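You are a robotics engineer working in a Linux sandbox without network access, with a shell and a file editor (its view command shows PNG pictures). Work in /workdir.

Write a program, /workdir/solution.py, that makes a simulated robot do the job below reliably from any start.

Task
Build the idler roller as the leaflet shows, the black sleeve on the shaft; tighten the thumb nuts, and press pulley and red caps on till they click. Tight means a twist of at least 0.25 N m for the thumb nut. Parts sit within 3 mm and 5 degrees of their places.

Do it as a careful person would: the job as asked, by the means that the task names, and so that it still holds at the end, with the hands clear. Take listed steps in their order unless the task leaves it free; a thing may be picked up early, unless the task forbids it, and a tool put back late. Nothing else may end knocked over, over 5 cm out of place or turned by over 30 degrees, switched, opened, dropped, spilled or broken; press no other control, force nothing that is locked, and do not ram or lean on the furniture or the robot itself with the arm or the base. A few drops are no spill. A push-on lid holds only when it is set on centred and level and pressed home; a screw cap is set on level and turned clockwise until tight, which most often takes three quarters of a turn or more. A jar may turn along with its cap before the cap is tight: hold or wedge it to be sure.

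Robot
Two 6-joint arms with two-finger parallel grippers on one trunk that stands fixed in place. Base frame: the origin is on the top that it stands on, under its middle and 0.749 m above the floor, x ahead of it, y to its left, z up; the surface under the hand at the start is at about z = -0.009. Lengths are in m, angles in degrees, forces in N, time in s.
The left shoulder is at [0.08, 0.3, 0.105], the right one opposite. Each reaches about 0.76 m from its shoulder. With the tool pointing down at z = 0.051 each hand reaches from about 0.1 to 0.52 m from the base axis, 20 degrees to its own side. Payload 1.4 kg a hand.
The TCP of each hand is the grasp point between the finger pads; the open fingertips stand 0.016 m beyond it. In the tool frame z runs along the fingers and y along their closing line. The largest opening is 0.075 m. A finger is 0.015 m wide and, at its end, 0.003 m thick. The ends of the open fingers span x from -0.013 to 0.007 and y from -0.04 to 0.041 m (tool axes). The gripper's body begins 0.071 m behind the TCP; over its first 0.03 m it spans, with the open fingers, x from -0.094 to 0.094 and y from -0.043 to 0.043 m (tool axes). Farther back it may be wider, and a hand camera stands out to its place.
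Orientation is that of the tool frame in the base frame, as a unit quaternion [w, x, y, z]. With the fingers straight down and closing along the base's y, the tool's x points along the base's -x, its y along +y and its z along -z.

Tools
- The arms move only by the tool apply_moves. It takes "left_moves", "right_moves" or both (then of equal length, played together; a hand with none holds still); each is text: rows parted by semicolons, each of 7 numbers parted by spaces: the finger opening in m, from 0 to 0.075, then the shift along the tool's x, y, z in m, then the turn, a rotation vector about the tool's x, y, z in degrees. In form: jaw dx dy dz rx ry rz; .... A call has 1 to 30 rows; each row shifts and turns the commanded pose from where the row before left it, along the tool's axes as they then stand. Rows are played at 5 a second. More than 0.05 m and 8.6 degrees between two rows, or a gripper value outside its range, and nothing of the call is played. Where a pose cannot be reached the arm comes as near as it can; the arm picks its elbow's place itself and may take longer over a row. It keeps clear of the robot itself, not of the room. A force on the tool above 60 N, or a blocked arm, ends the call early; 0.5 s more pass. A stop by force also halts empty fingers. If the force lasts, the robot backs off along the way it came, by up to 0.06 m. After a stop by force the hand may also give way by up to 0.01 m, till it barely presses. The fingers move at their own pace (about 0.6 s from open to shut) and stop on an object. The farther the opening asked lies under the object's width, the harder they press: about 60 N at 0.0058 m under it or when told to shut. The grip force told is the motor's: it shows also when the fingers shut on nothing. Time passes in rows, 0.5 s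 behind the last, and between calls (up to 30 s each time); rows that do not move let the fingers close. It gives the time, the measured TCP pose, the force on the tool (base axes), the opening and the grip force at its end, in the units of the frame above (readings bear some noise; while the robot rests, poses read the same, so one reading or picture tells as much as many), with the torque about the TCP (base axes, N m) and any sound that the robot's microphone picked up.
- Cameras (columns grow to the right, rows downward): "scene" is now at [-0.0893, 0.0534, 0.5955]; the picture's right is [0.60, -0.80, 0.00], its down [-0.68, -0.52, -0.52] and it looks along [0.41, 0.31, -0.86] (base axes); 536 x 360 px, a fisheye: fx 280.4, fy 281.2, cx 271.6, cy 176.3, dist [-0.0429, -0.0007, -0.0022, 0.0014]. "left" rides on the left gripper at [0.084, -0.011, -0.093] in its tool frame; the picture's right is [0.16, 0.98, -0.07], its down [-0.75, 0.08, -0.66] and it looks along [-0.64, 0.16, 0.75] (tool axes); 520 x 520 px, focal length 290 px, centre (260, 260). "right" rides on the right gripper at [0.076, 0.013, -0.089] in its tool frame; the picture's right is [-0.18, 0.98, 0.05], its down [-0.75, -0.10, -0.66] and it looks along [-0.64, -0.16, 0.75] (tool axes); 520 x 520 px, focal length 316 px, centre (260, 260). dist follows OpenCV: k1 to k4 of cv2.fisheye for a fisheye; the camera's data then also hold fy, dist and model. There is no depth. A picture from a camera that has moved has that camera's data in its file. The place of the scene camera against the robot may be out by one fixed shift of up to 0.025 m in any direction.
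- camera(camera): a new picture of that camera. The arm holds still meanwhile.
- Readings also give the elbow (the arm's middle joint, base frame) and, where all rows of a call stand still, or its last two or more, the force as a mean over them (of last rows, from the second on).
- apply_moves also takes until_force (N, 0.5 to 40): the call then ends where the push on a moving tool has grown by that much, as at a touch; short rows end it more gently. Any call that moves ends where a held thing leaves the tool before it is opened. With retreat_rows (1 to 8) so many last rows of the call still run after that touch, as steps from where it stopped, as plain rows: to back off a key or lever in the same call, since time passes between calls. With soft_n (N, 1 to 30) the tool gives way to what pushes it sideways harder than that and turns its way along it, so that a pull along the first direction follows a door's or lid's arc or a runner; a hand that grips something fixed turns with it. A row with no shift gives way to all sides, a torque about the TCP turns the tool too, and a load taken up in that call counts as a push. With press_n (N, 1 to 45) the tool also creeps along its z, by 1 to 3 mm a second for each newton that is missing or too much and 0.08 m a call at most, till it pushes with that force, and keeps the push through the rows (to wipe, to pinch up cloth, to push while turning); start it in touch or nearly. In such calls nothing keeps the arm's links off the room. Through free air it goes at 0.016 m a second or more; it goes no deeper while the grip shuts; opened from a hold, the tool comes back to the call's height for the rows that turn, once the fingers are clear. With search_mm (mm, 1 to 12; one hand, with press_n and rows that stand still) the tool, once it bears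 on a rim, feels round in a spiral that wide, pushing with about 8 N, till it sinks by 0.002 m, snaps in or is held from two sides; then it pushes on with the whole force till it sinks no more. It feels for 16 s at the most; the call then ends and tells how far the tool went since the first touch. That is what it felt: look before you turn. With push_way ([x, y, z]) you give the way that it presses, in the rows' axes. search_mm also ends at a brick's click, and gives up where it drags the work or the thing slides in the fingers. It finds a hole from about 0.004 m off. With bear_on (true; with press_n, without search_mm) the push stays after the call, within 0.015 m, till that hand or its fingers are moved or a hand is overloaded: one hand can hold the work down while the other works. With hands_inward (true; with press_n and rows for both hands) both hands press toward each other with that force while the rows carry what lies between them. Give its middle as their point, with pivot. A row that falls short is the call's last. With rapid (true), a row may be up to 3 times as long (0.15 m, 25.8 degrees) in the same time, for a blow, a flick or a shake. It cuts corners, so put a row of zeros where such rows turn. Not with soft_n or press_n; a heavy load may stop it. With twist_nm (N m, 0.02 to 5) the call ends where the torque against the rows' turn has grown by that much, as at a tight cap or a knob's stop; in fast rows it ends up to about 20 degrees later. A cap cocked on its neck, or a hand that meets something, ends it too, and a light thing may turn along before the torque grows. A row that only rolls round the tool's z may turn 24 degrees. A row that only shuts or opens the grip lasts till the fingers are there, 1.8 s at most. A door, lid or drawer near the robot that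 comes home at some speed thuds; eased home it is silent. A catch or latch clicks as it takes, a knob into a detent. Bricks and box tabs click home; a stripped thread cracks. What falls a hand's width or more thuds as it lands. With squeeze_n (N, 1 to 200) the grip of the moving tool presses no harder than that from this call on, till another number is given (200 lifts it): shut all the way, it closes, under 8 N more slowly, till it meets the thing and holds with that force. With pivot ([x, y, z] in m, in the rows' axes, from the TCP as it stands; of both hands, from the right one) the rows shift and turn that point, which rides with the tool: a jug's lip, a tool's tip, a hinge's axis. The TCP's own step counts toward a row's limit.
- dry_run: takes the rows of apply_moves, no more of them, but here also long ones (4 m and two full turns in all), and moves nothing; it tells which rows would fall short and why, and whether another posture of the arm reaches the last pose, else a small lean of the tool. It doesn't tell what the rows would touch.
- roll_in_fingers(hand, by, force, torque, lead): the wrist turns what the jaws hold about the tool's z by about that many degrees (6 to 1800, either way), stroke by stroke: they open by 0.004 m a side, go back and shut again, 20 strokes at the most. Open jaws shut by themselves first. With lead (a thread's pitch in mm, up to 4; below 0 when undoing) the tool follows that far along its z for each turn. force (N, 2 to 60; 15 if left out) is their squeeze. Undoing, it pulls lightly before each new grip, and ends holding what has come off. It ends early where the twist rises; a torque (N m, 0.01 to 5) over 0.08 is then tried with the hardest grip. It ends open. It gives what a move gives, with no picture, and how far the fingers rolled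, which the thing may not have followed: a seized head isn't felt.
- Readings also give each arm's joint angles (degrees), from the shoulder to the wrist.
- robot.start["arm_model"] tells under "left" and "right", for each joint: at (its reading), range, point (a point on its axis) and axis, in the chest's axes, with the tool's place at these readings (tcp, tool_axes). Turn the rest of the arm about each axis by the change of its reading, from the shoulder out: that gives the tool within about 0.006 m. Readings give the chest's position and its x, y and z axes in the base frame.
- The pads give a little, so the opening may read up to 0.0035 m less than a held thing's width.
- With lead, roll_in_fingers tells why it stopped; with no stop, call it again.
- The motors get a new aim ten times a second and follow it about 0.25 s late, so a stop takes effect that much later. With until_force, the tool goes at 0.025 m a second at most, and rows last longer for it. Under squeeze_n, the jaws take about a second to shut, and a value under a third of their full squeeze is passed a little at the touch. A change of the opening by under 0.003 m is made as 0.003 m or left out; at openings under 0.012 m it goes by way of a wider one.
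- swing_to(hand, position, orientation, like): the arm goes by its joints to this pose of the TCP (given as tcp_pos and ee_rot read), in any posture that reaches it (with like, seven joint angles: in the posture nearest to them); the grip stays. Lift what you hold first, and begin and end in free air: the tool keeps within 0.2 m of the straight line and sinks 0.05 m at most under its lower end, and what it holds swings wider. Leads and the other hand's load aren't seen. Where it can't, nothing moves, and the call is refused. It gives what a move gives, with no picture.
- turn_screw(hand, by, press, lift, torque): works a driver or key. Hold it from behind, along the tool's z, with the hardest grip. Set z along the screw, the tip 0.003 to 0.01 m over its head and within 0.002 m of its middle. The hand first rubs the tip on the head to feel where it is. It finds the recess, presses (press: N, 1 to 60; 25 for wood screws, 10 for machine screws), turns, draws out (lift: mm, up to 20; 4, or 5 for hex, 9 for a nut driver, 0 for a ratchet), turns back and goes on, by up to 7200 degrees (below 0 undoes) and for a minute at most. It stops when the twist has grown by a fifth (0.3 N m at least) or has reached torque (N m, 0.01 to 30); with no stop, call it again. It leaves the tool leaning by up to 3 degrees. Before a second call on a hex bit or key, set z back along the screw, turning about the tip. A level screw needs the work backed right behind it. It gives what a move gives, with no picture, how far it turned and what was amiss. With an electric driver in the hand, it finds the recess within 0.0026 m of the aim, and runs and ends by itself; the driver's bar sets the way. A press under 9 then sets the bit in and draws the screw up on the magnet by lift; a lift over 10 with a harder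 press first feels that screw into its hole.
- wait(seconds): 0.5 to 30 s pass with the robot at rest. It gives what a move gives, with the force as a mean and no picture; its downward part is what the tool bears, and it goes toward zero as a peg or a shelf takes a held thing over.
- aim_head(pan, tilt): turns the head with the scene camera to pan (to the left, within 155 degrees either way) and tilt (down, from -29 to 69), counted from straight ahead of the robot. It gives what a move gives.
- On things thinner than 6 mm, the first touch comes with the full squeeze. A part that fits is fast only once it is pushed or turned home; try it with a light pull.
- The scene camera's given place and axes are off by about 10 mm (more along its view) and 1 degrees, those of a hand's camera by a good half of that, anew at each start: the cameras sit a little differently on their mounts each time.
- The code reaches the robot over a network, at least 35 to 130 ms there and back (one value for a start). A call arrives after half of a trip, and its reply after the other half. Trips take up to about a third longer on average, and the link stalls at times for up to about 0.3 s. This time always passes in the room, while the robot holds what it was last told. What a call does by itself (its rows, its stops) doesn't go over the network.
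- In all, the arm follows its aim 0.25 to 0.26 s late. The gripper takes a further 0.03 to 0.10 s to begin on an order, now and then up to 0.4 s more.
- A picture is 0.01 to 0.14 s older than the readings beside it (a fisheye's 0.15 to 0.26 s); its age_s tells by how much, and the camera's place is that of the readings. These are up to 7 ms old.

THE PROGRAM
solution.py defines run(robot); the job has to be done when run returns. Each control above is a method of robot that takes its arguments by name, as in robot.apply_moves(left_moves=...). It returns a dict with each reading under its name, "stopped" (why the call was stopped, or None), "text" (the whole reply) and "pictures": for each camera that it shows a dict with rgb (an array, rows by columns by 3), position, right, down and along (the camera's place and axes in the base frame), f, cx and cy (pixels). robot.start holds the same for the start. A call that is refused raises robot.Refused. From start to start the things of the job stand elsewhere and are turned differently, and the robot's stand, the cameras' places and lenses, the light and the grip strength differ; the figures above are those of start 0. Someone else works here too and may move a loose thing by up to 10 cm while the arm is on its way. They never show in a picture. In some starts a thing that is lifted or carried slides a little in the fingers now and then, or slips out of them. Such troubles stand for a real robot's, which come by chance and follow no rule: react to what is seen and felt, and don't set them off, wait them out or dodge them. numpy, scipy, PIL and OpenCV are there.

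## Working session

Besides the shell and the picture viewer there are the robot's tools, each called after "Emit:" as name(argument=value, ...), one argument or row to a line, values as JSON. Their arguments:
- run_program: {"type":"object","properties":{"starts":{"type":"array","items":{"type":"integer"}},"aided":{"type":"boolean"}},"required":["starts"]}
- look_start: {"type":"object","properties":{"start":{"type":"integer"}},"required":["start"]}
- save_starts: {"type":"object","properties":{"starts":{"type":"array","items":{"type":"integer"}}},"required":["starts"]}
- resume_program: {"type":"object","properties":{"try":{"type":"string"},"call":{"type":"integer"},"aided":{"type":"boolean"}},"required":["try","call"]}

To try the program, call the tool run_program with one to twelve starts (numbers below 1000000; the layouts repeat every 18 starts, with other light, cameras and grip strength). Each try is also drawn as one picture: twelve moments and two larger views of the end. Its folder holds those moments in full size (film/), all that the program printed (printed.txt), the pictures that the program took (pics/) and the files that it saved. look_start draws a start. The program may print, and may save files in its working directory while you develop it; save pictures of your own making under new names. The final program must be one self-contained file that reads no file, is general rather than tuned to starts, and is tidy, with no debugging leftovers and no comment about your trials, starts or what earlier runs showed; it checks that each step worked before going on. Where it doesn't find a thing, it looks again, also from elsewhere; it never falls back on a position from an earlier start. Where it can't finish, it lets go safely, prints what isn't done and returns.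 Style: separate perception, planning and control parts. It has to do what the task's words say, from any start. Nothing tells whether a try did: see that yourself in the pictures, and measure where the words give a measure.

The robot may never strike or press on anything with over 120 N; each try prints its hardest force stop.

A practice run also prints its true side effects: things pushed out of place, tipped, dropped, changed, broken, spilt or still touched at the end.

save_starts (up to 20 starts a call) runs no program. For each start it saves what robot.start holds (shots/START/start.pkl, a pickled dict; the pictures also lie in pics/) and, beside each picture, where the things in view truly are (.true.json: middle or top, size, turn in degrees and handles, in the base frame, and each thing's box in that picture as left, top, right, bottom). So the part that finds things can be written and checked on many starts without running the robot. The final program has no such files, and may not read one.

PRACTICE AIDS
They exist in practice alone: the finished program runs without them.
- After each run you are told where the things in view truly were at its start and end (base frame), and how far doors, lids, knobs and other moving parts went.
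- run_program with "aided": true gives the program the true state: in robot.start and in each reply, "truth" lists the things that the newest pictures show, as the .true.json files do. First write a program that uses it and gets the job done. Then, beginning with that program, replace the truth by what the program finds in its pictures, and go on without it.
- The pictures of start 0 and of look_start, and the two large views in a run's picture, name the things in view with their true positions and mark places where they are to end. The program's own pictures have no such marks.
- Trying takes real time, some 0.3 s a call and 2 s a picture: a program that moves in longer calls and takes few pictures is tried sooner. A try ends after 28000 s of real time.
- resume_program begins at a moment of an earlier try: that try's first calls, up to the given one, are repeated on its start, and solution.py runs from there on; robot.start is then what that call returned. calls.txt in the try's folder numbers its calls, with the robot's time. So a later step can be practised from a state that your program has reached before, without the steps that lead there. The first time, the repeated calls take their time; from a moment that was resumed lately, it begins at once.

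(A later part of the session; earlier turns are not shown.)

Emit:
run_program(
  starts=[150,151,152,153,154,157,160,161,162,163,165,174],
)

```text
start 150: the program ran to its end; ended at 2705 s after 1702 calls; force stops 0; side effects: none; picture: runs/071_start150/film.png
truly, at the start (base frame, m): bearing bed middle [0.365, 0.018, 0.023], turned -117.0 degrees; bearing shell middle [0.406, 0.475, 0.005], turned 69.0 degrees; bearing shell middle [0.386, 0.424, 0.005], turned 69.0 degrees; bearing shell middle [0.379, 0.38, 0.005], turned 170.0 degrees; bearing shell middle [0.325, 0.339, 0.005], turned -102.0 degrees; idler shaft middle [0.514, 0.345, 0.012], turned -21.0 degrees; roller sleeve middle [0.469, 0.412, 0.017], turned -21.0 degrees; bearing cap middle [0.36, -0.187, 0.01], turned -70.0 degrees; bearing cap middle [0.352, -0.239, 0.01], turned 124.0 degrees; belt pulley middle [0.43, 0.317, 0.017], turned -21.0 degrees; thumb nut middle [0.256, -0.129, 0.008], turned -76.0 degrees; thumb nut middle [0.267, -0.167, 0.008], turned -125.0 degrees; nipple cap middle [0.373, -0.321, 0.005], turned 9.0 degrees; thumb nut middle [0.235, -0.239, 0.008], turned -77.0 degrees; thumb nut middle [0.238, -0.287, 0.008], turned 149.0 degrees; idler shaft tray middle [0.439, 0.374, 0.006], turned -111.0 degrees
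truly, at the end (base frame, m): bearing bed middle [0.366, 0.017, 0.023], turned -117.0 degrees; bearing shell middle [0.342, -0.03, 0.021], turned 63.0 degrees; bearing shell middle [0.39, 0.065, 0.035], turned 63.0 degrees; bearing shell middle [0.342, -0.03, 0.035], turned 64.0 degrees; idler shaft middle [0.364, 0.013, 0.027], turned 153.0 degrees; roller sleeve middle [0.366, 0.017, 0.027], turned 153.0 degrees; bearing cap middle [0.39, 0.065, 0.04], turned 63.0 degrees; bearing cap middle [0.342, -0.03, 0.04], turned -117.0 degrees; belt pulley middle [0.331, -0.051, 0.027], turned -27.0 degrees; nipple cap middle [0.342, -0.03, 0.051], turned -160.0 degrees; thumb nut middle [0.414, 0.053, 0.049], turned -1.0 degrees; thumb nut middle [0.365, -0.042, 0.049], turned 57.0 degrees; nipple cap middle [0.39, 0.065, 0.051], turned 67.0 degrees; thumb nut middle [0.318, -0.018, 0.049], turned -22.0 degrees; thumb nut middle [0.367, 0.077, 0.049], turned -123.0 degrees; idler shaft tray middle [0.438, 0.374, 0.006], turned -112.0 degrees
Trouble with the near right thumb nut: the nut does not go onto its stud.
The idler roller is built.

start 151: the program ran to its end; ended at 2734 s after 1778 calls; force stops 0; side effects: none; picture: runs/071_start151/film.png
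truly, at the start (base frame, m): bearing bed middle [0.337, 0.106, 0.023], turned -99.0 degrees; bearing shell middle [0.316, 0.57, 0.005], turned 68.0 degrees; bearing shell middle [0.295, 0.52, 0.005], turned 68.0 degrees; bearing shell middle [0.29, 0.455, 0.005], turned 5.0 degrees; bearing shell middle [0.242, 0.416, 0.005], turned 23.0 degrees; idler shaft middle [0.422, 0.44, 0.012], turned -22.0 degrees; roller sleeve middle [0.379, 0.507, 0.017], turned -22.0 degrees; bearing cap middle [0.375, -0.118, 0.01], turned 102.0 degrees; bearing cap middle [0.388, -0.197, 0.01], turned 120.0 degrees; belt pulley middle [0.339, 0.412, 0.017], turned -22.0 degrees; nipple cap middle [0.365, -0.267, 0.004], turned 48.0 degrees; thumb nut middle [0.294, -0.128, 0.008], turned -135.0 degrees; thumb nut middle [0.281, -0.207, 0.008], turned 16.0 degrees; nipple cap middle [0.407, -0.252, 0.004], turned -22.0 degrees; thumb nut middle [0.29, -0.251, 0.008], turned 37.0 degrees; thumb nut middle [0.307, -0.308, 0.008], turned 72.0 degrees
truly, at the end (base frame, m): bearing bed middle [0.336, 0.105, 0.023], turned -99.0 degrees; bearing shell middle [0.328, 0.053, 0.021], turned 81.0 degrees; bearing shell middle [0.328, 0.053, 0.035], turned -99.0 degrees; bearing shell middle [0.345, 0.158, 0.035], turned -99.0 degrees; idler shaft middle [0.335, 0.101, 0.027], turned -9.0 degrees; roller sleeve middle [0.336, 0.105, 0.027], turned -9.0 degrees; bearing cap middle [0.344, 0.158, 0.04], turned -99.0 degrees; bearing cap middle [0.328, 0.053, 0.04], turned 81.0 degrees; belt pulley middle [0.324, 0.029, 0.027], turned -9.0 degrees; thumb nut middle [0.354, 0.049, 0.049], turned 141.0 degrees; thumb nut middle [0.302, 0.057, 0.049], turned -91.0 degrees; nipple cap middle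 [0.344, 0.158, 0.051], turned 104.0 degrees; thumb nut middle [0.318, 0.162, 0.049], turned -23.0 degrees; thumb nut middle [0.37, 0.154, 0.049], turned 23.0 degrees; idler shaft tray middle [0.348, 0.469, 0.006], turned -112.0 degrees; idler cap tray middle [0.347, -0.207, 0.001], turned -82.0 degrees
Trouble with the left bearing cap: stopped in row 5 (right hand): the held thing left the tool; the commanded pose is now the measured one.
Trouble with the near left thumb nut: stopped in row 11 (right hand): the held thing left the tool; the commanded pose is now the measured one.
The idler roller is built.

start 152: the program ran to its end; ended at 2393 s after 1600 calls; force stops 0; side effects: none; picture: runs/071_start152/film.png
truly, at the start (base frame, m): bearing bed middle [0.3, 0.084, 0.025], turned -90.0 degrees; bearing shell middle [0.231, 0.367, 0.007], turned -153.0 degrees; bearing shell middle [0.259, 0.305, 0.007], turned -6.0 degrees; idler shaft middle [0.393, 0.401, 0.015], turned 5.0 degrees; roller sleeve middle [0.322, 0.443, 0.019], turned -175.0 degrees; bearing cap middle [0.39, -0.19, 0.012], turned 44.0 degrees; bearing cap middle [0.377, -0.274, 0.012], turned -126.0 degrees; belt pulley middle [0.329, 0.336, 0.019], turned 5.0 degrees; nipple cap middle [0.352, -0.316, 0.006], turned -104.0 degrees; thumb nut middle [0.328, -0.148, 0.01], turned 164.0 degrees; thumb nut middle [0.296, -0.209, 0.01], turned 166.0 degrees; nipple cap middle [0.378, -0.336, 0.006], turned 92.0 degrees; thumb nut middle [0.281, -0.265, 0.01], turned -167.0 degrees; thumb nut middle [0.264, -0.339, 0.01], turned -18.0 degrees; idler cap tray middle [0.338, -0.268, 0.003], turned -106.0 degrees; idler shaft tray middle [0.311, 0.393, 0.008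], turned -85.0 degrees
truly, at the end (base frame, m): bearing bed middle [0.299, 0.084, 0.025], turned -90.0 degrees; bearing shell middle [0.299, 0.138, 0.023], turned 90.0 degrees; bearing shell middle [0.299, 0.139, 0.038], turned -91.0 degrees; bearing shell middle [0.3, 0.028, 0.038], turned -91.0 degrees; idler shaft middle [0.299, 0.079, 0.03], turned 180.0 degrees; roller sleeve middle [0.299, 0.083, 0.03], turned 0.0 degrees; bearing cap middle [0.299, 0.139, 0.043], turned -90.0 degrees; bearing cap middle [0.3, 0.028, 0.043], turned -90.0 degrees; belt pulley middle [0.299, 0.003, 0.03], turned 0.0 degrees; thumb nut middle [0.272, 0.028, 0.053], turned -51.0 degrees; thumb nut middle [0.327, 0.028, 0.053], turned 170.0 degrees; thumb nut middle [0.327, 0.139, 0.053], turned -3.0 degrees; thumb nut middle [0.272, 0.139, 0.053], turned 60.0 degrees; idler shaft tray middle [0.311, 0.393, 0.008], turned -85.0 degrees; idler cap tray middle [0.338, -0.268, 0.003], turned -106.0 degrees
Trouble with the near right thumb nut: the thumb nut is not where it was.
The idler roller is built.

start 153: the program ran to its end; ended at 2069 s after 1360 calls; force stops 0; side effects: none; picture: runs/071_start153/film.png
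truly, at the start (base frame, m): bearing bed middle [0.38, 0.138, 0.02], turned -119.0 degrees; bearing shell middle [0.554, 0.485, 0.003], turned 57.0 degrees; bearing shell middle [0.524, 0.439, 0.003], turned 57.0 degrees; bearing shell middle [0.499, 0.378, 0.003], turned 27.0 degrees; bearing shell middle [0.456, 0.349, 0.003], turned 4.0 degrees; idler shaft middle [0.632, 0.337, 0.01], turned -34.0 degrees; roller sleeve middle [0.603, 0.411, 0.015], turned -34.0 degrees; bearing cap middle [0.333, -0.046, 0.008], turned -139.0 degrees; bearing cap middle [0.291, -0.095, 0.008], turned -161.0 degrees; belt pulley middle [0.545, 0.326, 0.015], turned -33.0 degrees; thumb nut middle [0.232, 0.009, 0.006], turned 5.0 degrees; thumb nut middle [0.181, -0.025, 0.006], turned -8.0 degrees; nipple cap middle [0.248, -0.151, 0.003], turned -145.0 degrees; thumb nut middle [0.149, -0.062, 0.006], turned -13.0 degrees; thumb nut middle [0.147, -0.099, 0.006], turned -24.0 degrees; idler shaft tray middle [0.565, 0.379, 0.004], turned -123.0 degrees
truly, at the end (base frame, m): bearing bed middle [0.374, 0.14, 0.02], turned -117.0 degrees; bearing shell middle [0.398, 0.187, 0.032], turned -117.0 degrees; bearing shell middle [0.35, 0.093, 0.018], turned 63.0 degrees; bearing shell middle [0.35, 0.093, 0.032], turned -117.0 degrees; idler shaft middle [0.372, 0.135, 0.025], turned 152.0 degrees; roller sleeve middle [0.374, 0.139, 0.025], turned -27.0 degrees; bearing cap middle [0.398, 0.187, 0.038], turned -117.0 degrees; bearing cap middle [0.35, 0.093, 0.038], turned -118.0 degrees; belt pulley middle [0.339, 0.071, 0.025], turned 153.0 degrees; nipple cap middle [0.35, 0.093, 0.049], turned 47.0 degrees; thumb nut middle [0.422, 0.175, 0.046], turned -11.0 degrees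; thumb nut middle [0.327, 0.105, 0.046], turned 23.0 degrees; nipple cap middle [0.398, 0.187, 0.049], turned 5.0 degrees; thumb nut middle [0.373, 0.081, 0.046], turned -30.0 degrees; thumb nut middle [0.375, 0.199, 0.046], turned 37.0 degrees; idler cap tray middle [0.232, -0.075, 0.0], turned -128.0 degrees
The idler roller is built.

start 154: the program ran to its end; ended at 2456 s after 1574 calls; force stops 0; side effects: none; picture: runs/071_start154/film.png
truly, at the start (base frame, m): bearing bed middle [0.302, 0.182, 0.021], turned -90.0 degrees; bearing shell middle [0.19, 0.532, 0.004], turned 74.0 degrees; bearing shell middle [0.215, 0.471, 0.004], turned 88.0 degrees; bearing shell middle [0.197, 0.428, 0.004], turned 78.0 degrees; bearing shell middle [0.189, 0.372, 0.004], turned 138.0 degrees; idler shaft middle [0.359, 0.439, 0.011], turned -2.0 degrees; roller sleeve middle [0.296, 0.487, 0.016], turned -2.0 degrees; bearing cap middle [0.402, -0.078, 0.009], turned 146.0 degrees; bearing cap middle [0.407, -0.136, 0.009], turned -52.0 degrees; belt pulley middle [0.291, 0.385, 0.016], turned -2.0 degrees; nipple cap middle [0.402, -0.209, 0.003], turned -179.0 degrees; thumb nut middle [0.3, -0.1, 0.007], turned 54.0 degrees; thumb nut middle [0.311, -0.135, 0.007], turned 135.0 degrees; nipple cap middle [0.478, -0.196, 0.003], turned -57.0 degrees; thumb nut middle [0.329, -0.18, 0.007], turned -26.0 degrees; thumb nut middle [0.336, -0.23, 0.007], turned -5.0 degrees
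truly, at the end (base frame, m): bearing bed middle [0.301, 0.181, 0.021], turned -90.0 degrees; bearing shell middle [0.301, 0.128, 0.019], turned 90.0 degrees; bearing shell middle [0.301, 0.128, 0.033], turned -90.0 degrees; bearing shell middle [0.301, 0.233, 0.033], turned 90.0 degrees; idler shaft middle [0.301, 0.176, 0.026], turned -180.0 degrees; roller sleeve middle [0.301, 0.181, 0.026], turned 0.0 degrees; bearing cap middle [0.301, 0.233, 0.038], turned -90.0 degrees; bearing cap middle [0.301, 0.128, 0.038], turned 90.0 degrees; belt pulley middle [0.301, 0.104, 0.026], turned -180.0 degrees; nipple cap middle [0.301, 0.128, 0.049], turned -71.0 degrees; thumb nut middle [0.327, 0.129, 0.047], turned -31.0 degrees; thumb nut middle [0.274, 0.234, 0.047], turned -127.0 degrees; nipple cap middle [0.301, 0.233, 0.049], turned -5.0 degrees; thumb nut middle [0.326, 0.234, 0.047], turned 52.0 degrees; thumb nut middle [0.275, 0.129, 0.047], turned 39.0 degrees; idler shaft tray middle [0.281, 0.441, 0.005], turned -92.0 degrees
Trouble with the shaft: the shaft does not go down into the shells.
The idler roller is built.

start 157: the program ran to its end; ended at 2422 s after 1605 calls; force stops 0; side effects: none; picture: runs/071_start157/film.png
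truly, at the start (base frame, m): bearing bed middle [0.306, 0.054, 0.023], turned -99.0 degrees; bearing shell middle [0.323, 0.412, 0.005], turned 77.0 degrees; bearing shell middle [0.31, 0.358, 0.005], turned 77.0 degrees; bearing shell middle [0.291, 0.314, 0.005], turned 1.0 degrees; bearing shell middle [0.301, 0.241, 0.005], turned 45.0 degrees; idler shaft middle [0.452, 0.298, 0.012], turned -13.0 degrees; roller sleeve middle [0.397, 0.359, 0.017], turned -13.0 degrees; bearing cap middle [0.329, -0.202, 0.01], turned -83.0 degrees; bearing cap middle [0.348, -0.27, 0.01], turned 31.0 degrees; belt pulley middle [0.372, 0.256, 0.017], turned -13.0 degrees; nipple cap middle [0.324, -0.352, 0.004], turned -51.0 degrees; thumb nut middle [0.232, -0.19, 0.007], turned -7.0 degrees; thumb nut middle [0.23, -0.249, 0.007], turned 32.0 degrees; nipple cap middle [0.363, -0.329, 0.004], turned 64.0 degrees; thumb nut middle [0.223, -0.304, 0.007], turned -37.0 degrees; thumb nut middle [0.231, -0.37, 0.007], turned 8.0 degrees
truly, at the end (base frame, m): bearing bed middle [0.308, 0.054, 0.023], turned -99.0 degrees; bearing shell middle [0.316, 0.107, 0.021], turned 81.0 degrees; bearing shell middle [0.316, 0.107, 0.035], turned -99.0 degrees; idler shaft middle [0.307, 0.048, 0.028], turned 170.0 degrees; roller sleeve middle [0.307, 0.053, 0.027], turned 171.0 degrees; bearing cap middle [0.317, 0.107, 0.04], turned -100.0 degrees; bearing cap middle [0.299, 0.0, 0.04], turned 81.0 degrees; belt pulley middle [0.295, -0.025, 0.028], turned -9.0 degrees; thumb nut middle [0.325, -0.004, 0.05], turned 141.0 degrees; thumb nut middle [0.343, 0.103, 0.05], turned -57.0 degrees; thumb nut middle [0.29, 0.112, 0.05], turned -103.0 degrees; thumb nut middle [0.272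, 0.005, 0.05], turned -83.0 degrees; idler cap tray middle [0.296, -0.283, 0.001], turned -95.0 degrees; idler shaft tray middle [0.372, 0.314, 0.006], turned -103.0 degrees
The idler roller is built.

start 160: the program ran to its end; ended at 2404 s after 1511 calls; force stops 0; side effects: none; picture: runs/071_start160/film.png
truly, at the start (base frame, m): bearing bed middle [0.384, 0.113, 0.026], turned -148.0 degrees; bearing shell middle [0.596, 0.433, 0.007], turned 47.0 degrees; bearing shell middle [0.556, 0.391, 0.007], turned 47.0 degrees; bearing shell middle [0.519, 0.324, 0.007], turned 110.0 degrees; bearing shell middle [0.465, 0.307, 0.007], turned -31.0 degrees; idler shaft middle [0.651, 0.265, 0.015], turned -43.0 degrees; roller sleeve middle [0.633, 0.347, 0.02], turned -43.0 degrees; bearing cap middle [0.248, -0.085, 0.012], turned 68.0 degrees; bearing cap middle [0.22, -0.14, 0.012], turned -128.0 degrees; belt pulley middle [0.558, 0.269, 0.02], turned -43.0 degrees; thumb nut middle [0.193, -0.029, 0.01], turned 19.0 degrees; thumb nut middle [0.169, -0.056, 0.01], turned 64.0 degrees; thumb nut middle [0.124, -0.105, 0.01], turned -65.0 degrees; thumb nut middle [0.079, -0.165, 0.01], turned -35.0 degrees; idler shaft tray middle [0.589, 0.321, 0.008], turned -133.0 degrees; idler cap tray middle [0.185, -0.119, 0.003], turned -129.0 degrees
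truly, at the end (base frame, m): bearing bed middle [0.384, 0.112, 0.026], turned -148.0 degrees; bearing shell middle [0.43, 0.142, 0.038], turned -148.0 degrees; bearing shell middle [0.336, 0.082, 0.023], turned 32.0 degrees; bearing shell middle [0.337, 0.083, 0.038], turned 32.0 degrees; idler shaft middle [0.379, 0.11, 0.03], turned 122.0 degrees; roller sleeve middle [0.383, 0.112, 0.03], turned -58.0 degrees; bearing cap middle [0.336, 0.083, 0.044], turned 32.0 degrees; bearing cap middle [0.431, 0.142, 0.044], turned -147.0 degrees; belt pulley middle [0.315, 0.069, 0.03], turned 122.0 degrees; nipple cap middle [0.336, 0.083, 0.055], turned -81.0 degrees; thumb nut middle [0.322, 0.106, 0.053], turned -50.0 degrees; thumb nut middle [0.351, 0.059, 0.053], turned -41.0 degrees; nipple cap middle [0.431, 0.142, 0.055], turned -74.0 degrees; thumb nut middle [0.446, 0.119, 0.053], turned -103.0 degrees; thumb nut middle [0.416, 0.165, 0.053], turned 55.0 degrees; idler cap tray middle [0.184, -0.119, 0.003], turned -129.0 degrees
Trouble with the left lower shell: the shell is not where it was.
The idler roller is built.

start 161: the program ran to its end; ended at 2652 s after 1675 calls; force stops 0; side effects: none; picture: runs/071_start161/film.png
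truly, at the start (base frame, m): bearing bed middle [0.347, 0.16, 0.028], turned -108.0 degrees; bearing shell middle [0.456, 0.59, 0.008], turned 74.0 degrees; bearing shell middle [0.439, 0.533, 0.008], turned 74.0 degrees; bearing shell middle [0.419, 0.473, 0.009], turned 121.0 degrees; bearing shell middle [0.419, 0.422, 0.009], turned -69.0 degrees; idler shaft middle [0.585, 0.461, 0.016], turned -16.0 degrees; roller sleeve middle [0.531, 0.529, 0.021], turned 164.0 degrees; bearing cap middle [0.25, -0.069, 0.013], turned -145.0 degrees; bearing cap middle [0.215, -0.108, 0.013], turned 29.0 degrees; belt pulley middle [0.498, 0.421, 0.021], turned -16.0 degrees; thumb nut middle [0.166, 0.012, 0.011], turned 56.0 degrees; thumb nut middle [0.15, -0.022, 0.011], turned 139.0 degrees; thumb nut middle [0.102, -0.066, 0.011], turned -151.0 degrees; thumb nut middle [0.092, -0.131, 0.011], turned 176.0 degrees; idler cap tray middle [0.173, -0.086, 0.003], turned -123.0 degrees; idler roller leaflet middle [0.59, 0.042, 0.13], turned -123.0 degrees
truly, at the end (base frame, m): bearing bed middle [0.346, 0.159, 0.028], turned -108.0 degrees; bearing shell middle [0.329, 0.104, 0.025], turned 72.0 degrees; bearing shell middle [0.329, 0.104, 0.041], turned 72.0 degrees; bearing shell middle [0.364, 0.214, 0.041], turned -108.0 degrees; idler shaft middle [0.345, 0.154, 0.033], turned 162.0 degrees; roller sleeve middle [0.346, 0.158, 0.032], turned -18.0 degrees; bearing cap middle [0.33, 0.105, 0.046], turned -108.0 degrees; bearing cap middle [0.364, 0.214, 0.046], turned 72.0 degrees; belt pulley middle [0.321, 0.079, 0.033], turned 162.0 degrees; nipple cap middle [0.33, 0.105, 0.058], turned 109.0 degrees; thumb nut middle [0.302, 0.113, 0.056], turned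 87.0 degrees; thumb nut middle [0.356, 0.096, 0.056], turned 135.0 degrees; nipple cap middle [0.364, 0.214, 0.058], turned -97.0 degrees; thumb nut middle [0.337, 0.223, 0.056], turned 14.0 degrees; thumb nut middle [0.391, 0.206, 0.056], turned 111.0 degrees; idler cap tray middle [0.173, -0.086, 0.004], turned -123.0 degrees
Trouble with the shaft: the shaft does not go down into the shells.
The idler roller is built.

start 162: the program ran to its end; ended at 2314 s after 1504 calls; force stops 0; side effects: none; picture: runs/071_start162/film.png
truly, at the start (base frame, m): bearing bed middle [0.358, 0.183, 0.019], turned -113.0 degrees; bearing shell middle [0.345, 0.482, 0.001], turned 80.0 degrees; bearing shell middle [0.32, 0.425, 0.001], turned -6.0 degrees; bearing shell middle [0.344, 0.379, 0.001], turned 172.0 degrees; idler shaft middle [0.486, 0.431, 0.009], turned -10.0 degrees; roller sleeve middle [0.429, 0.487, 0.013], turned -10.0 degrees; bearing cap middle [0.365, -0.065, 0.006], turned -115.0 degrees; bearing cap middle [0.339, -0.131, 0.006], turned -81.0 degrees; belt pulley middle [0.41, 0.386, 0.013], turned -10.0 degrees; nipple cap middle [0.313, -0.18, 0.001], turned -15.0 degrees; thumb nut middle [0.259, -0.026, 0.004], turned -122.0 degrees; thumb nut middle [0.241, -0.085, 0.004], turned 10.0 degrees; nipple cap middle [0.333, -0.218, 0.001], turned 136.0 degrees; thumb nut middle [0.219, -0.14, 0.004], turned -173.0 degrees; thumb nut middle [0.184, -0.203, 0.004], turned -82.0 degrees; idler shaft tray middle [0.407, 0.443, 0.002], turned -100.0 degrees
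truly, at the end (base frame, m): bearing bed middle [0.358, 0.183, 0.019], turned -113.0 degrees; bearing shell middle [0.337, 0.133, 0.017], turned 67.0 degrees; bearing shell middle [0.337, 0.134, 0.031], turned 67.0 degrees; bearing shell middle [0.378, 0.231, 0.031], turned 67.0 degrees; idler shaft middle [0.356, 0.178, 0.024], turned 157.0 degrees; roller sleeve middle [0.358, 0.182, 0.023], turned -23.0 degrees; bearing cap middle [0.337, 0.133, 0.036], turned -113.0 degrees; bearing cap middle [0.378, 0.232, 0.036], turned 67.0 degrees; belt pulley middle [0.327, 0.111, 0.024], turned -23.0 degrees; nipple cap middle [0.337, 0.133, 0.047], turned 60.0 degrees; thumb nut middle [0.361, 0.123, 0.045], turned -171.0 degrees; thumb nut middle [0.313, 0.144, 0.045], turned -25.0 degrees; nipple cap middle [0.378, 0.232, 0.047], turned -141.0 degrees; thumb nut middle [0.403, 0.221, 0.045], turned -127.0 degrees; thumb nut middle [0.354, 0.242, 0.045], turned -116.0 degrees; idler shaft tray middle [0.408, 0.443, 0.002], turned -100.0 degrees
The idler roller is built.

start 163: the program ran to its end; ended at 2517 s after 1501 calls; force stops 0; side effects: none; picture: runs/071_start163/film.png
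truly, at the start (base frame, m): bearing bed middle [0.316, 0.326, 0.021], turned 106.0 degrees; bearing shell middle [0.116, 0.632, 0.002], turned 108.0 degrees; bearing shell middle [0.134, 0.576, 0.002], turned 108.0 degrees; bearing shell middle [0.134, 0.529, 0.002], turned -150.0 degrees; bearing shell middle [0.181, 0.473, 0.002], turned -113.0 degrees; idler shaft middle [0.292, 0.597, 0.01], turned 18.0 degrees; roller sleeve middle [0.21, 0.623, 0.015], turned 18.0 degrees; bearing cap middle [0.345, 0.04, 0.007], turned -100.0 degrees; bearing cap middle [0.377, -0.06, 0.007], turned 120.0 degrees; belt pulley middle [0.243, 0.517, 0.015], turned 18.0 degrees; nipple cap middle [0.376, -0.14, 0.001], turned 142.0 degrees; thumb nut middle [0.261, 0.014, 0.005], turned 112.0 degrees; thumb nut middle [0.284, -0.032, 0.005], turned -132.0 degrees; thumb nut middle [0.292, -0.098, 0.005], turned -164.0 degrees; thumb nut middle [0.296, -0.142, 0.005], turned -115.0 degrees; idler roller leaflet middle [0.558, 0.267, 0.123], turned -81.0 degrees
truly, at the end (base frame, m): bearing bed middle [0.316, 0.325, 0.021], turned 106.0 degrees; bearing shell middle [0.332, 0.271, 0.034], turned 106.0 degrees; bearing shell middle [0.3, 0.379, 0.034], turned 106.0 degrees; idler shaft middle [0.318, 0.32, 0.026], turned -164.0 degrees; roller sleeve middle [0.317, 0.324, 0.026], turned -164.0 degrees; bearing cap middle [0.332, 0.27, 0.039], turned -74.0 degrees; bearing cap middle [0.3, 0.38, 0.039], turned 106.0 degrees; belt pulley middle [0.339, 0.246, 0.026], turned 16.0 degrees; nipple cap middle [0.3, 0.38, 0.051], turned -123.0 degrees; thumb nut middle [0.359, 0.278, 0.049], turned -4.0 degrees; thumb nut middle [0.305, 0.263, 0.049], turned 135.0 degrees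; nipple cap middle [0.332, 0.27, 0.051], turned -24.0 degrees; thumb nut middle [0.327, 0.387, 0.049], turned -154.0 degrees; thumb nut middle [0.273, 0.372, 0.049], turned 131.0 degrees; idler shaft tray middle [0.212, 0.571, 0.003], turned -72.0 degrees; idler roller leaflet middle [0.558, 0.267, 0.123], turned -81.0 degrees
Trouble with the pulley: the pulley did not click.
Trouble with the left bearing cap: the bearing cap is not where it was.
The idler roller is built.

start 165: the program ran to its end; ended at 2767 s after 1793 calls; force stops 0; side effects: none; picture: runs/071_start165/film.png
truly, at the start (base frame, m): bearing bed middle [0.276, 0.097, 0.026], turned -83.0 degrees; bearing shell middle [0.227, 0.342, 0.009], turned -143.0 degrees; bearing shell middle [0.236, 0.299, 0.009], turned 33.0 degrees; idler shaft middle [0.374, 0.372, 0.016], turned -3.0 degrees; roller sleeve middle [0.312, 0.421, 0.021], turned 177.0 degrees; bearing cap middle [0.357, -0.149, 0.014], turned -35.0 degrees; bearing cap middle [0.365, -0.218, 0.014], turned 114.0 degrees; belt pulley middle [0.304, 0.319, 0.021], turned -3.0 degrees; nipple cap middle [0.351, -0.29, 0.009], turned -134.0 degrees; thumb nut middle [0.241, -0.15, 0.012], turned -171.0 degrees; thumb nut middle [0.261, -0.209, 0.012], turned -86.0 degrees; nipple cap middle [0.429, -0.268, 0.009], turned 6.0 degrees; thumb nut middle [0.269, -0.272, 0.012], turned -3.0 degrees; thumb nut middle [0.254, -0.35, 0.012], turned -164.0 degrees; idler cap tray middle [0.324, -0.246, 0.006], turned -81.0 degrees; idler shaft tray middle [0.295, 0.375, 0.01], turned -93.0 degrees
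truly, at the end (base frame, m): bearing bed middle [0.276, 0.095, 0.026], turned -83.0 degrees; bearing shell middle [0.269, 0.147, 0.024], turned 97.0 degrees; bearing shell middle [0.283, 0.043, 0.038], turned -83.0 degrees; bearing shell middle [0.269, 0.147, 0.038], turned 97.0 degrees; idler shaft middle [0.277, 0.09, 0.031], turned 8.0 degrees; roller sleeve middle [0.276, 0.094, 0.031], turned 7.0 degrees; bearing cap middle [0.269, 0.147, 0.044], turned 98.0 degrees; bearing cap middle [0.283, 0.043, 0.044], turned 98.0 degrees; belt pulley middle [0.286, 0.019, 0.031], turned 7.0 degrees; thumb nut middle [0.257, 0.04, 0.052], turned 130.0 degrees; thumb nut middle [0.309, 0.046, 0.052], turned -130.0 degrees; thumb nut middle [0.295, 0.15, 0.052], turned -26.0 degrees; thumb nut middle [0.244, 0.144, 0.052], turned -145.0 degrees; idler shaft tray middle [0.295, 0.375, 0.01], turned -93.0 degrees; idler cap tray middle [0.324, -0.246, 0.006], turned -80.0 degrees
Trouble with the left upper shell: the shell does not go down on the shaft.
The idler roller is built.

start 174: the program ran to its end; ended at 2315 s after 1516 calls; force stops 0; side effects: none; picture: runs/071_start174/film.png
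truly, at the start (base frame, m): bearing bed middle [0.243, -0.221, 0.025], turned -107.0 degrees; bearing shell middle [0.168, 0.14, 0.008], turned 84.0 degrees; bearing shell middle [0.195, 0.088, 0.007], turned 94.0 degrees; bearing shell middle [0.177, 0.04, 0.008], turned 67.0 degrees; bearing shell middle [0.22, -0.016, 0.008], turned -173.0 degrees; idler shaft middle [0.343, 0.072, 0.015], turned 4.0 degrees; roller sleeve middle [0.274, 0.113, 0.019], turned 4.0 degrees; bearing cap middle [0.301, -0.502, 0.012], turned 169.0 degrees; belt pulley middle [0.28, 0.011, 0.019], turned 4.0 degrees; thumb nut middle [0.186, -0.473, 0.01], turned 63.0 degrees; thumb nut middle [0.178, -0.527, 0.01], turned 162.0 degrees; idler roller leaflet middle [0.505, -0.395, 0.13], turned -94.0 degrees; idler shaft tray middle [0.264, 0.066, 0.008], turned -86.0 degrees; idler cap tray middle [0.23, -0.522, 0.003], turned -99.0 degrees
truly, at the end (base frame, m): bearing bed middle [0.243, -0.222, 0.025], turned -108.0 degrees; bearing shell middle [0.259, -0.172, 0.023], turned 72.0 degrees; bearing shell middle [0.227, -0.272, 0.023], turned -108.0 degrees; idler shaft middle [0.242, -0.226, 0.03], turned 162.0 degrees; roller sleeve middle [0.244, -0.221, 0.029], turned 162.0 degrees; bearing cap middle [0.259, -0.172, 0.042], turned 72.0 degrees; bearing cap middle [0.227, -0.273, 0.042], turned -108.0 degrees; belt pulley middle [0.22, -0.295, 0.03], turned 162.0 degrees; nipple cap middle [0.227, -0.273, 0.053], turned -55.0 degrees; thumb nut middle [0.235, -0.164, 0.051], turned 177.0 degrees; thumb nut middle [0.284, -0.18, 0.051], turned 152.0 degrees; nipple cap middle [0.259, -0.172, 0.053], turned -84.0 degrees; thumb nut middle [0.252, -0.28, 0.051], turned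 113.0 degrees; thumb nut middle [0.202, -0.264, 0.051], turned 94.0 degrees; idler cap tray middle [0.23, -0.522, 0.003], turned -99.0 degrees; idler roller leaflet middle [0.505, -0.395, 0.13], turned -94.0 degrees
Trouble with the pulley: a pose was out of reach.
The idler roller is built.
```

```bash
cd /workdir && cmp solution.py solution_v7.py && echo same && cat dev/lastpics.py && python dev/lastpics.py 071; ls runs/071_start152 runs/071_start152/film; cat runs/071_start152/printed.txt
```

```text
same
# lastpics.py RUNPREFIX [back] : montage of the last hand picture of each try
import glob,sys,os
from PIL import Image,ImageDraw
D=sorted(glob.glob('/workdir/runs/'+sys.argv[1]+'*'));back=int(sys.argv[2]) if len(sys.argv)>2 else 1
S=400;M=Image.new('RGB',(4*S,(len(D)+3)//4*300))
for i,d in enumerate(D):
    f=sorted(glob.glob(d+'/pics/*.png'),key=lambda p:int(os.path.basename(p).split('_')[0]))[-back]
    im=Image.open(f).convert('RGB').crop((0,0,520,390)).resize((S,300),Image.LANCZOS);ImageDraw.Draw(im).text((3,3),d[-3:]+' '+os.path.basename(f),fill='yellow');M.paste(im,(i%4*S,i//4*300))
M.save('/workdir/v/a.png')
runs/071_start152:
calls.txt
film
film.png
pics
printed.txt
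solution.py

runs/071_start152/film:
00_0s.png
01_39s.png
02_117s.png
03_192s.png
04_383s.png
05_594s.png
06_816s.png
07_1013s.png
08_1388s.png
09_1707s.png
10_2208s.png
11_2393s.png
Trouble with the near right thumb nut: the thumb nut is not where it was.
The idler roller is built.
```

View /workdir/v/a.png

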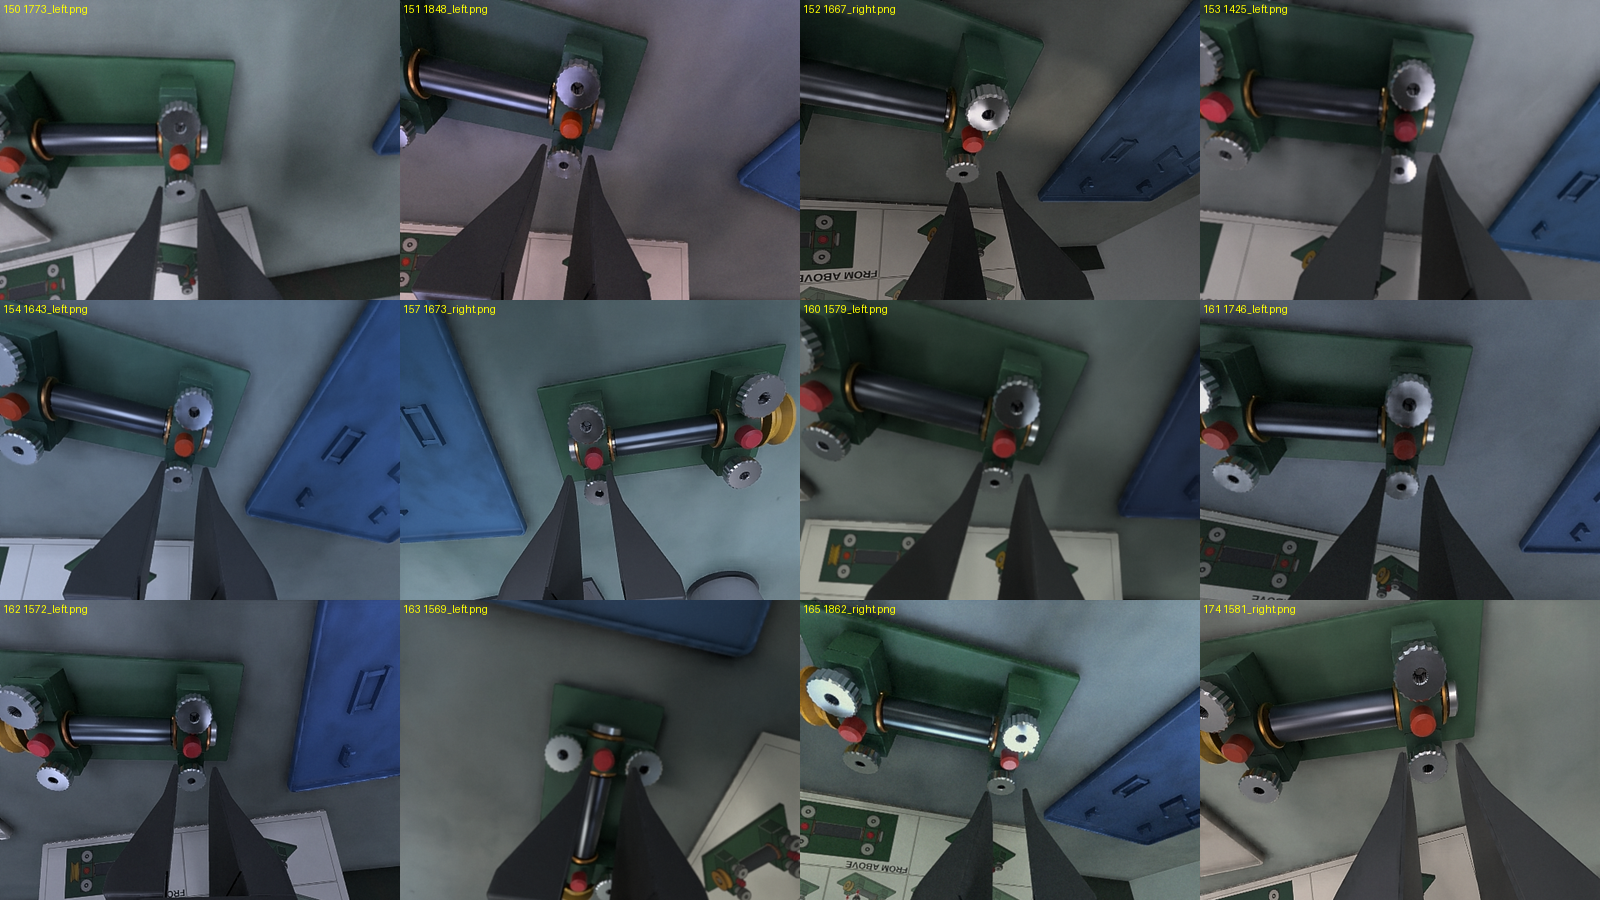

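View /workdir/runs/071_start152/film.png

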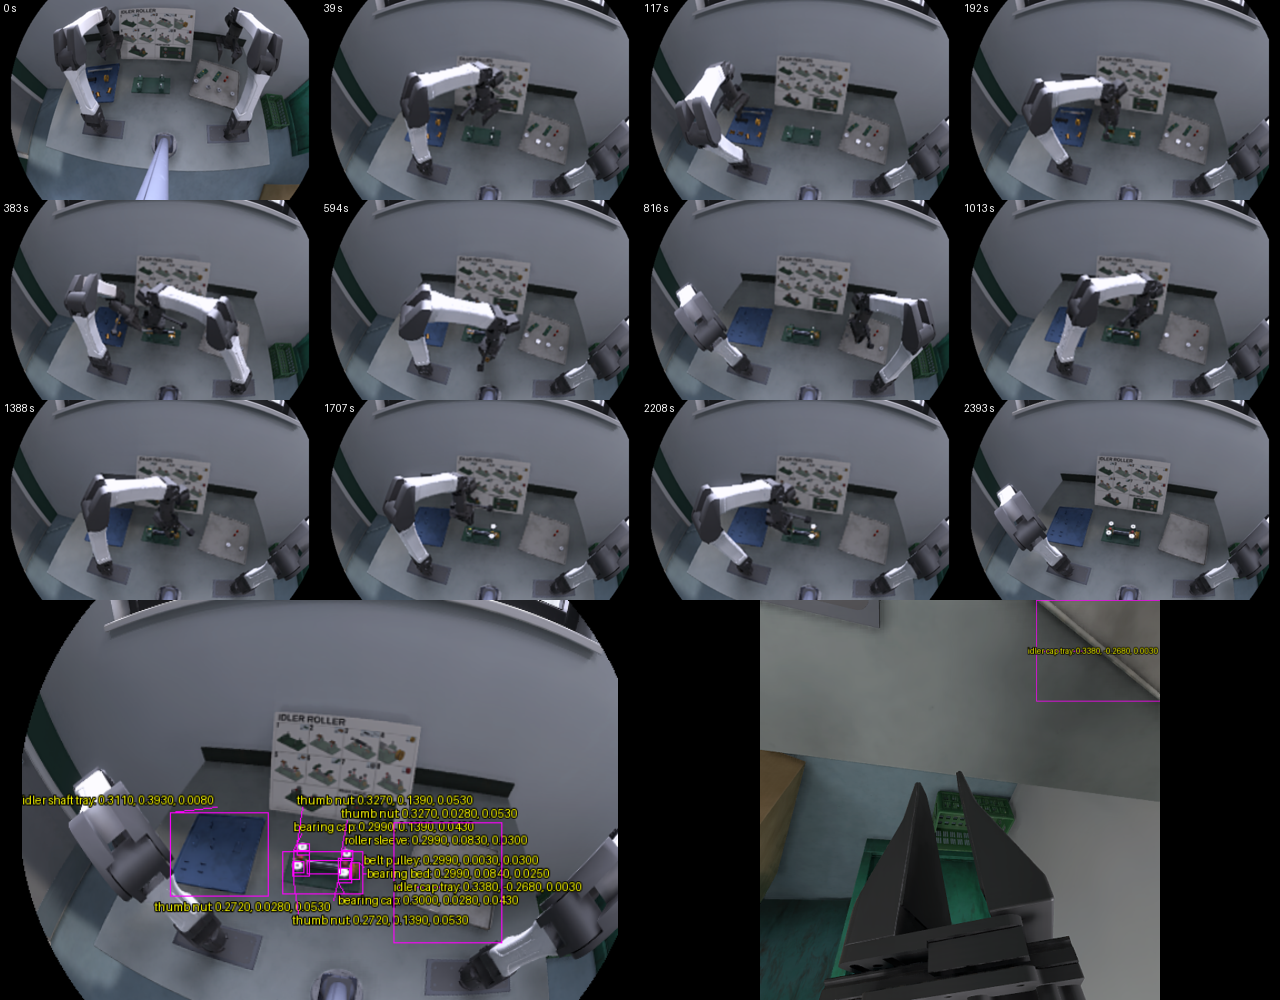

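```bash
cd /workdir && for s in 151 152; do ls runs/071_start$s/pics/*.png | sed 's#.*/##' | sort -n | tail -45 | tr '\n' ' '; echo; done; tail -5 runs/071_start152/calls.txt | cut -c1-400; grep -i -c click runs/071_start*/calls.txt; grep -n -i "click" runs/071_start152/calls.txt | cut -c1-300 | head; grep -n -i -E "roll_in|twist" runs/071_start152/calls.txt | cut -c1-300 | tail -12
```

```text
1509_left.png 1514_left.png 1518_left.png 1520_left.png 1525_left.png 1536_left.png 1554_left.png 1571_left.png 1588_left.png 1606_left.png 1625_left.png 1642_left.png 1659_left.png 1678_left.png 1697_left.png 1714_left.png 1724_left.png 1739_right.png 1740_right.png 1742_right.png 1744_right.png 1749_right.png 1752_right.png 1753_right.png 1755_right.png 1759_right.png 1776_right.png 1779_right.png 1780_right.png 1782_right.png 1784_right.png 1794_right.png 1797_right.png 1805_right.png 1812_left.png 1813_left.png 1815_left.png 1817_left.png 1820_left.png 1823_left.png 1824_left.png 1826_left.png 1833_left.png 1835_left.png 1848_left.png 
1367_right.png 1369_right.png 1372_right.png 1377_right.png 1380_right.png 1388_right.png 1394_left.png 1395_left.png 1397_left.png 1399_left.png 1402_left.png 1405_left.png 1407_left.png 1413_left.png 1432_left.png 1441_left.png 1453_left.png 1462_left.png 1472_left.png 1489_left.png 1507_left.png 1526_left.png 1544_left.png 1563_left.png 1577_right.png 1578_right.png 1580_right.png 1584_right.png 1588_right.png 1592_right.png 1593_right.png 1595_right.png 1610_right.png 1613_right.png 1614_right.png 1616_right.png 1618_right.png 1621_right.png 1626_right.png 1627_right.png 1629_right.png 1636_right.png 1643_right.png 1646_right.png 1667_right.png 
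1596 2382.9 s apply_moves
1597 2384.1 s apply_moves
1598 2384.9 s swing_to
1599 2391.6 s apply_moves
1600 2392.8 s apply_moves
runs/071_start150/calls.txt:0
runs/071_start151/calls.txt:0
runs/071_start152/calls.txt:0
runs/071_start153/calls.txt:0
runs/071_start154/calls.txt:0
runs/071_start157/calls.txt:0
runs/071_start160/calls.txt:0
runs/071_start161/calls.txt:0
runs/071_start162/calls.txt:0
runs/071_start163/calls.txt:0
runs/071_start165/calls.txt:0
runs/071_start174/calls.txt:0
```

```bash
cd /workdir && grep -n -E "^class |^def |    def " src/j_*.py; grep -n -i -E "click|TIGHT" solution.py
```

```text
18:class Job(Hands):
21:    def __init__(self, robot):
25:    def steps(self):
41:    def persist(self, name, step):
58:    def stand_clear(self):
63:    def place(self, x, y, z, matrix=np.eye(3)):
66:    def on_axis(self, x, lift=0.0):
71:    def along(self, place):
74:    def sitting(self, kind, place):
79:    def leave(self, arm, thing, place):
84:    def found_at(self, kind, place):
94:    def lay_lower_shell(self, end):
104:    def to_and_fro(self):
107:    def lay_shaft(self):
120:    def camera_outward(self, tools):
124:    def behind_head(self, shaft, force, others=()):
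129:    def advance_shaft(self, shaft, tips):
139:    def enter(self, shaft, tips, mouth):
144:        def entered():
158:    def thread(self, kind, half, later, wish):
193:    def slide_on_sleeve(self):
200:        def wish(tools):
209:        def go(x, lift):
229:    def fit_pulley(self):
241:    def set_on_pulley(self, seat):
252:    def press_pulley(self, pulley):
268:    def expect_click(self, thing):
273:    def lay_upper_shell(self, end):
274:        def crosswise(tools):
291:    def set_on_cap(self, end):
292:        def by_an_ear(tools):
309:    def best_stroke(self, seat, nut):
319:    def screw_on_nut(self, end, across):
346:    def set_on_nut(self, start, arm, stroke):
351:        def as_for_turning(tools):
355:        def upright(tools):
370:    def turn_down(self, arm, nut, seat, grasp, turns, carried):
372:        def height():
375:        def spun(some_turns, rise, hold):
379:        def reached():
405:    def twist(self, arm, path, may_seat, stiff):
418:    def fit_red_cap(self, end):
425:    def set_on_red_cap(self, seat):
439:    def press_red_cap(self, red_cap):
447:def run(robot):
1933:    """The way to the robot: it plays the arms' aims, keeps their readings fresh and listens for a click."""
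1936:        self.robot, self.clicked = robot, False
1946:        self.clicked |= bool(re.search("heard:.*(snap|click)", reply["text"]))
1985:        """Pushes ever harder till a click is heard or a hand slips or is stopped, then eases off.
1993:                if self.clicked or push.gone @ push.way > travel or max(norm(each.drift) for each in pushes) > 8:
2614:TIGHT, FIRM = 0.33, 0.44                                # N m as felt, the wrist's friction included
2838:        if self.vain_presses == 2 and not self.link.clicked:
2841:        self.expect_click(pulley)
2846:        self.link.clicked = False
2864:        force = 0 if self.link.clicked else self.link.press(25, *pushes)
2871:    def expect_click(self, thing):
2872:        if not self.link.clicked:
2873:            raise Trouble(f"the {thing.kind.name} did not click")
2874:        self.link.clicked = False
2923:        """Sets a nut on its stud and turns it down till it is tight."""
2936:        tight = self.turn_down(arm, nut, seat, grasp, turns, carried)
2939:        if not tight:
2940:            raise Trouble("the nut does not get tight")
2974:        """Whether a nut on its stud gets tight, stroke by stroke: two grips in a row have to feel it so."""
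2989:                stiff = 0 if twist < TIGHT / 2 else stiff + (twist > TIGHT)
3014:        while done < len(path) and twists[-1] < FIRM and sum(twists > TIGHT) < 3 and sum(twists > TIGHT / 2) < 7:
3015:            seated = stiff or twists[-1] > TIGHT / 2
3024:        if not self.link.clicked:
3026:        self.expect_click(red_cap)
3031:        self.link.clicked = False
3037:        if not self.link.clicked:
```

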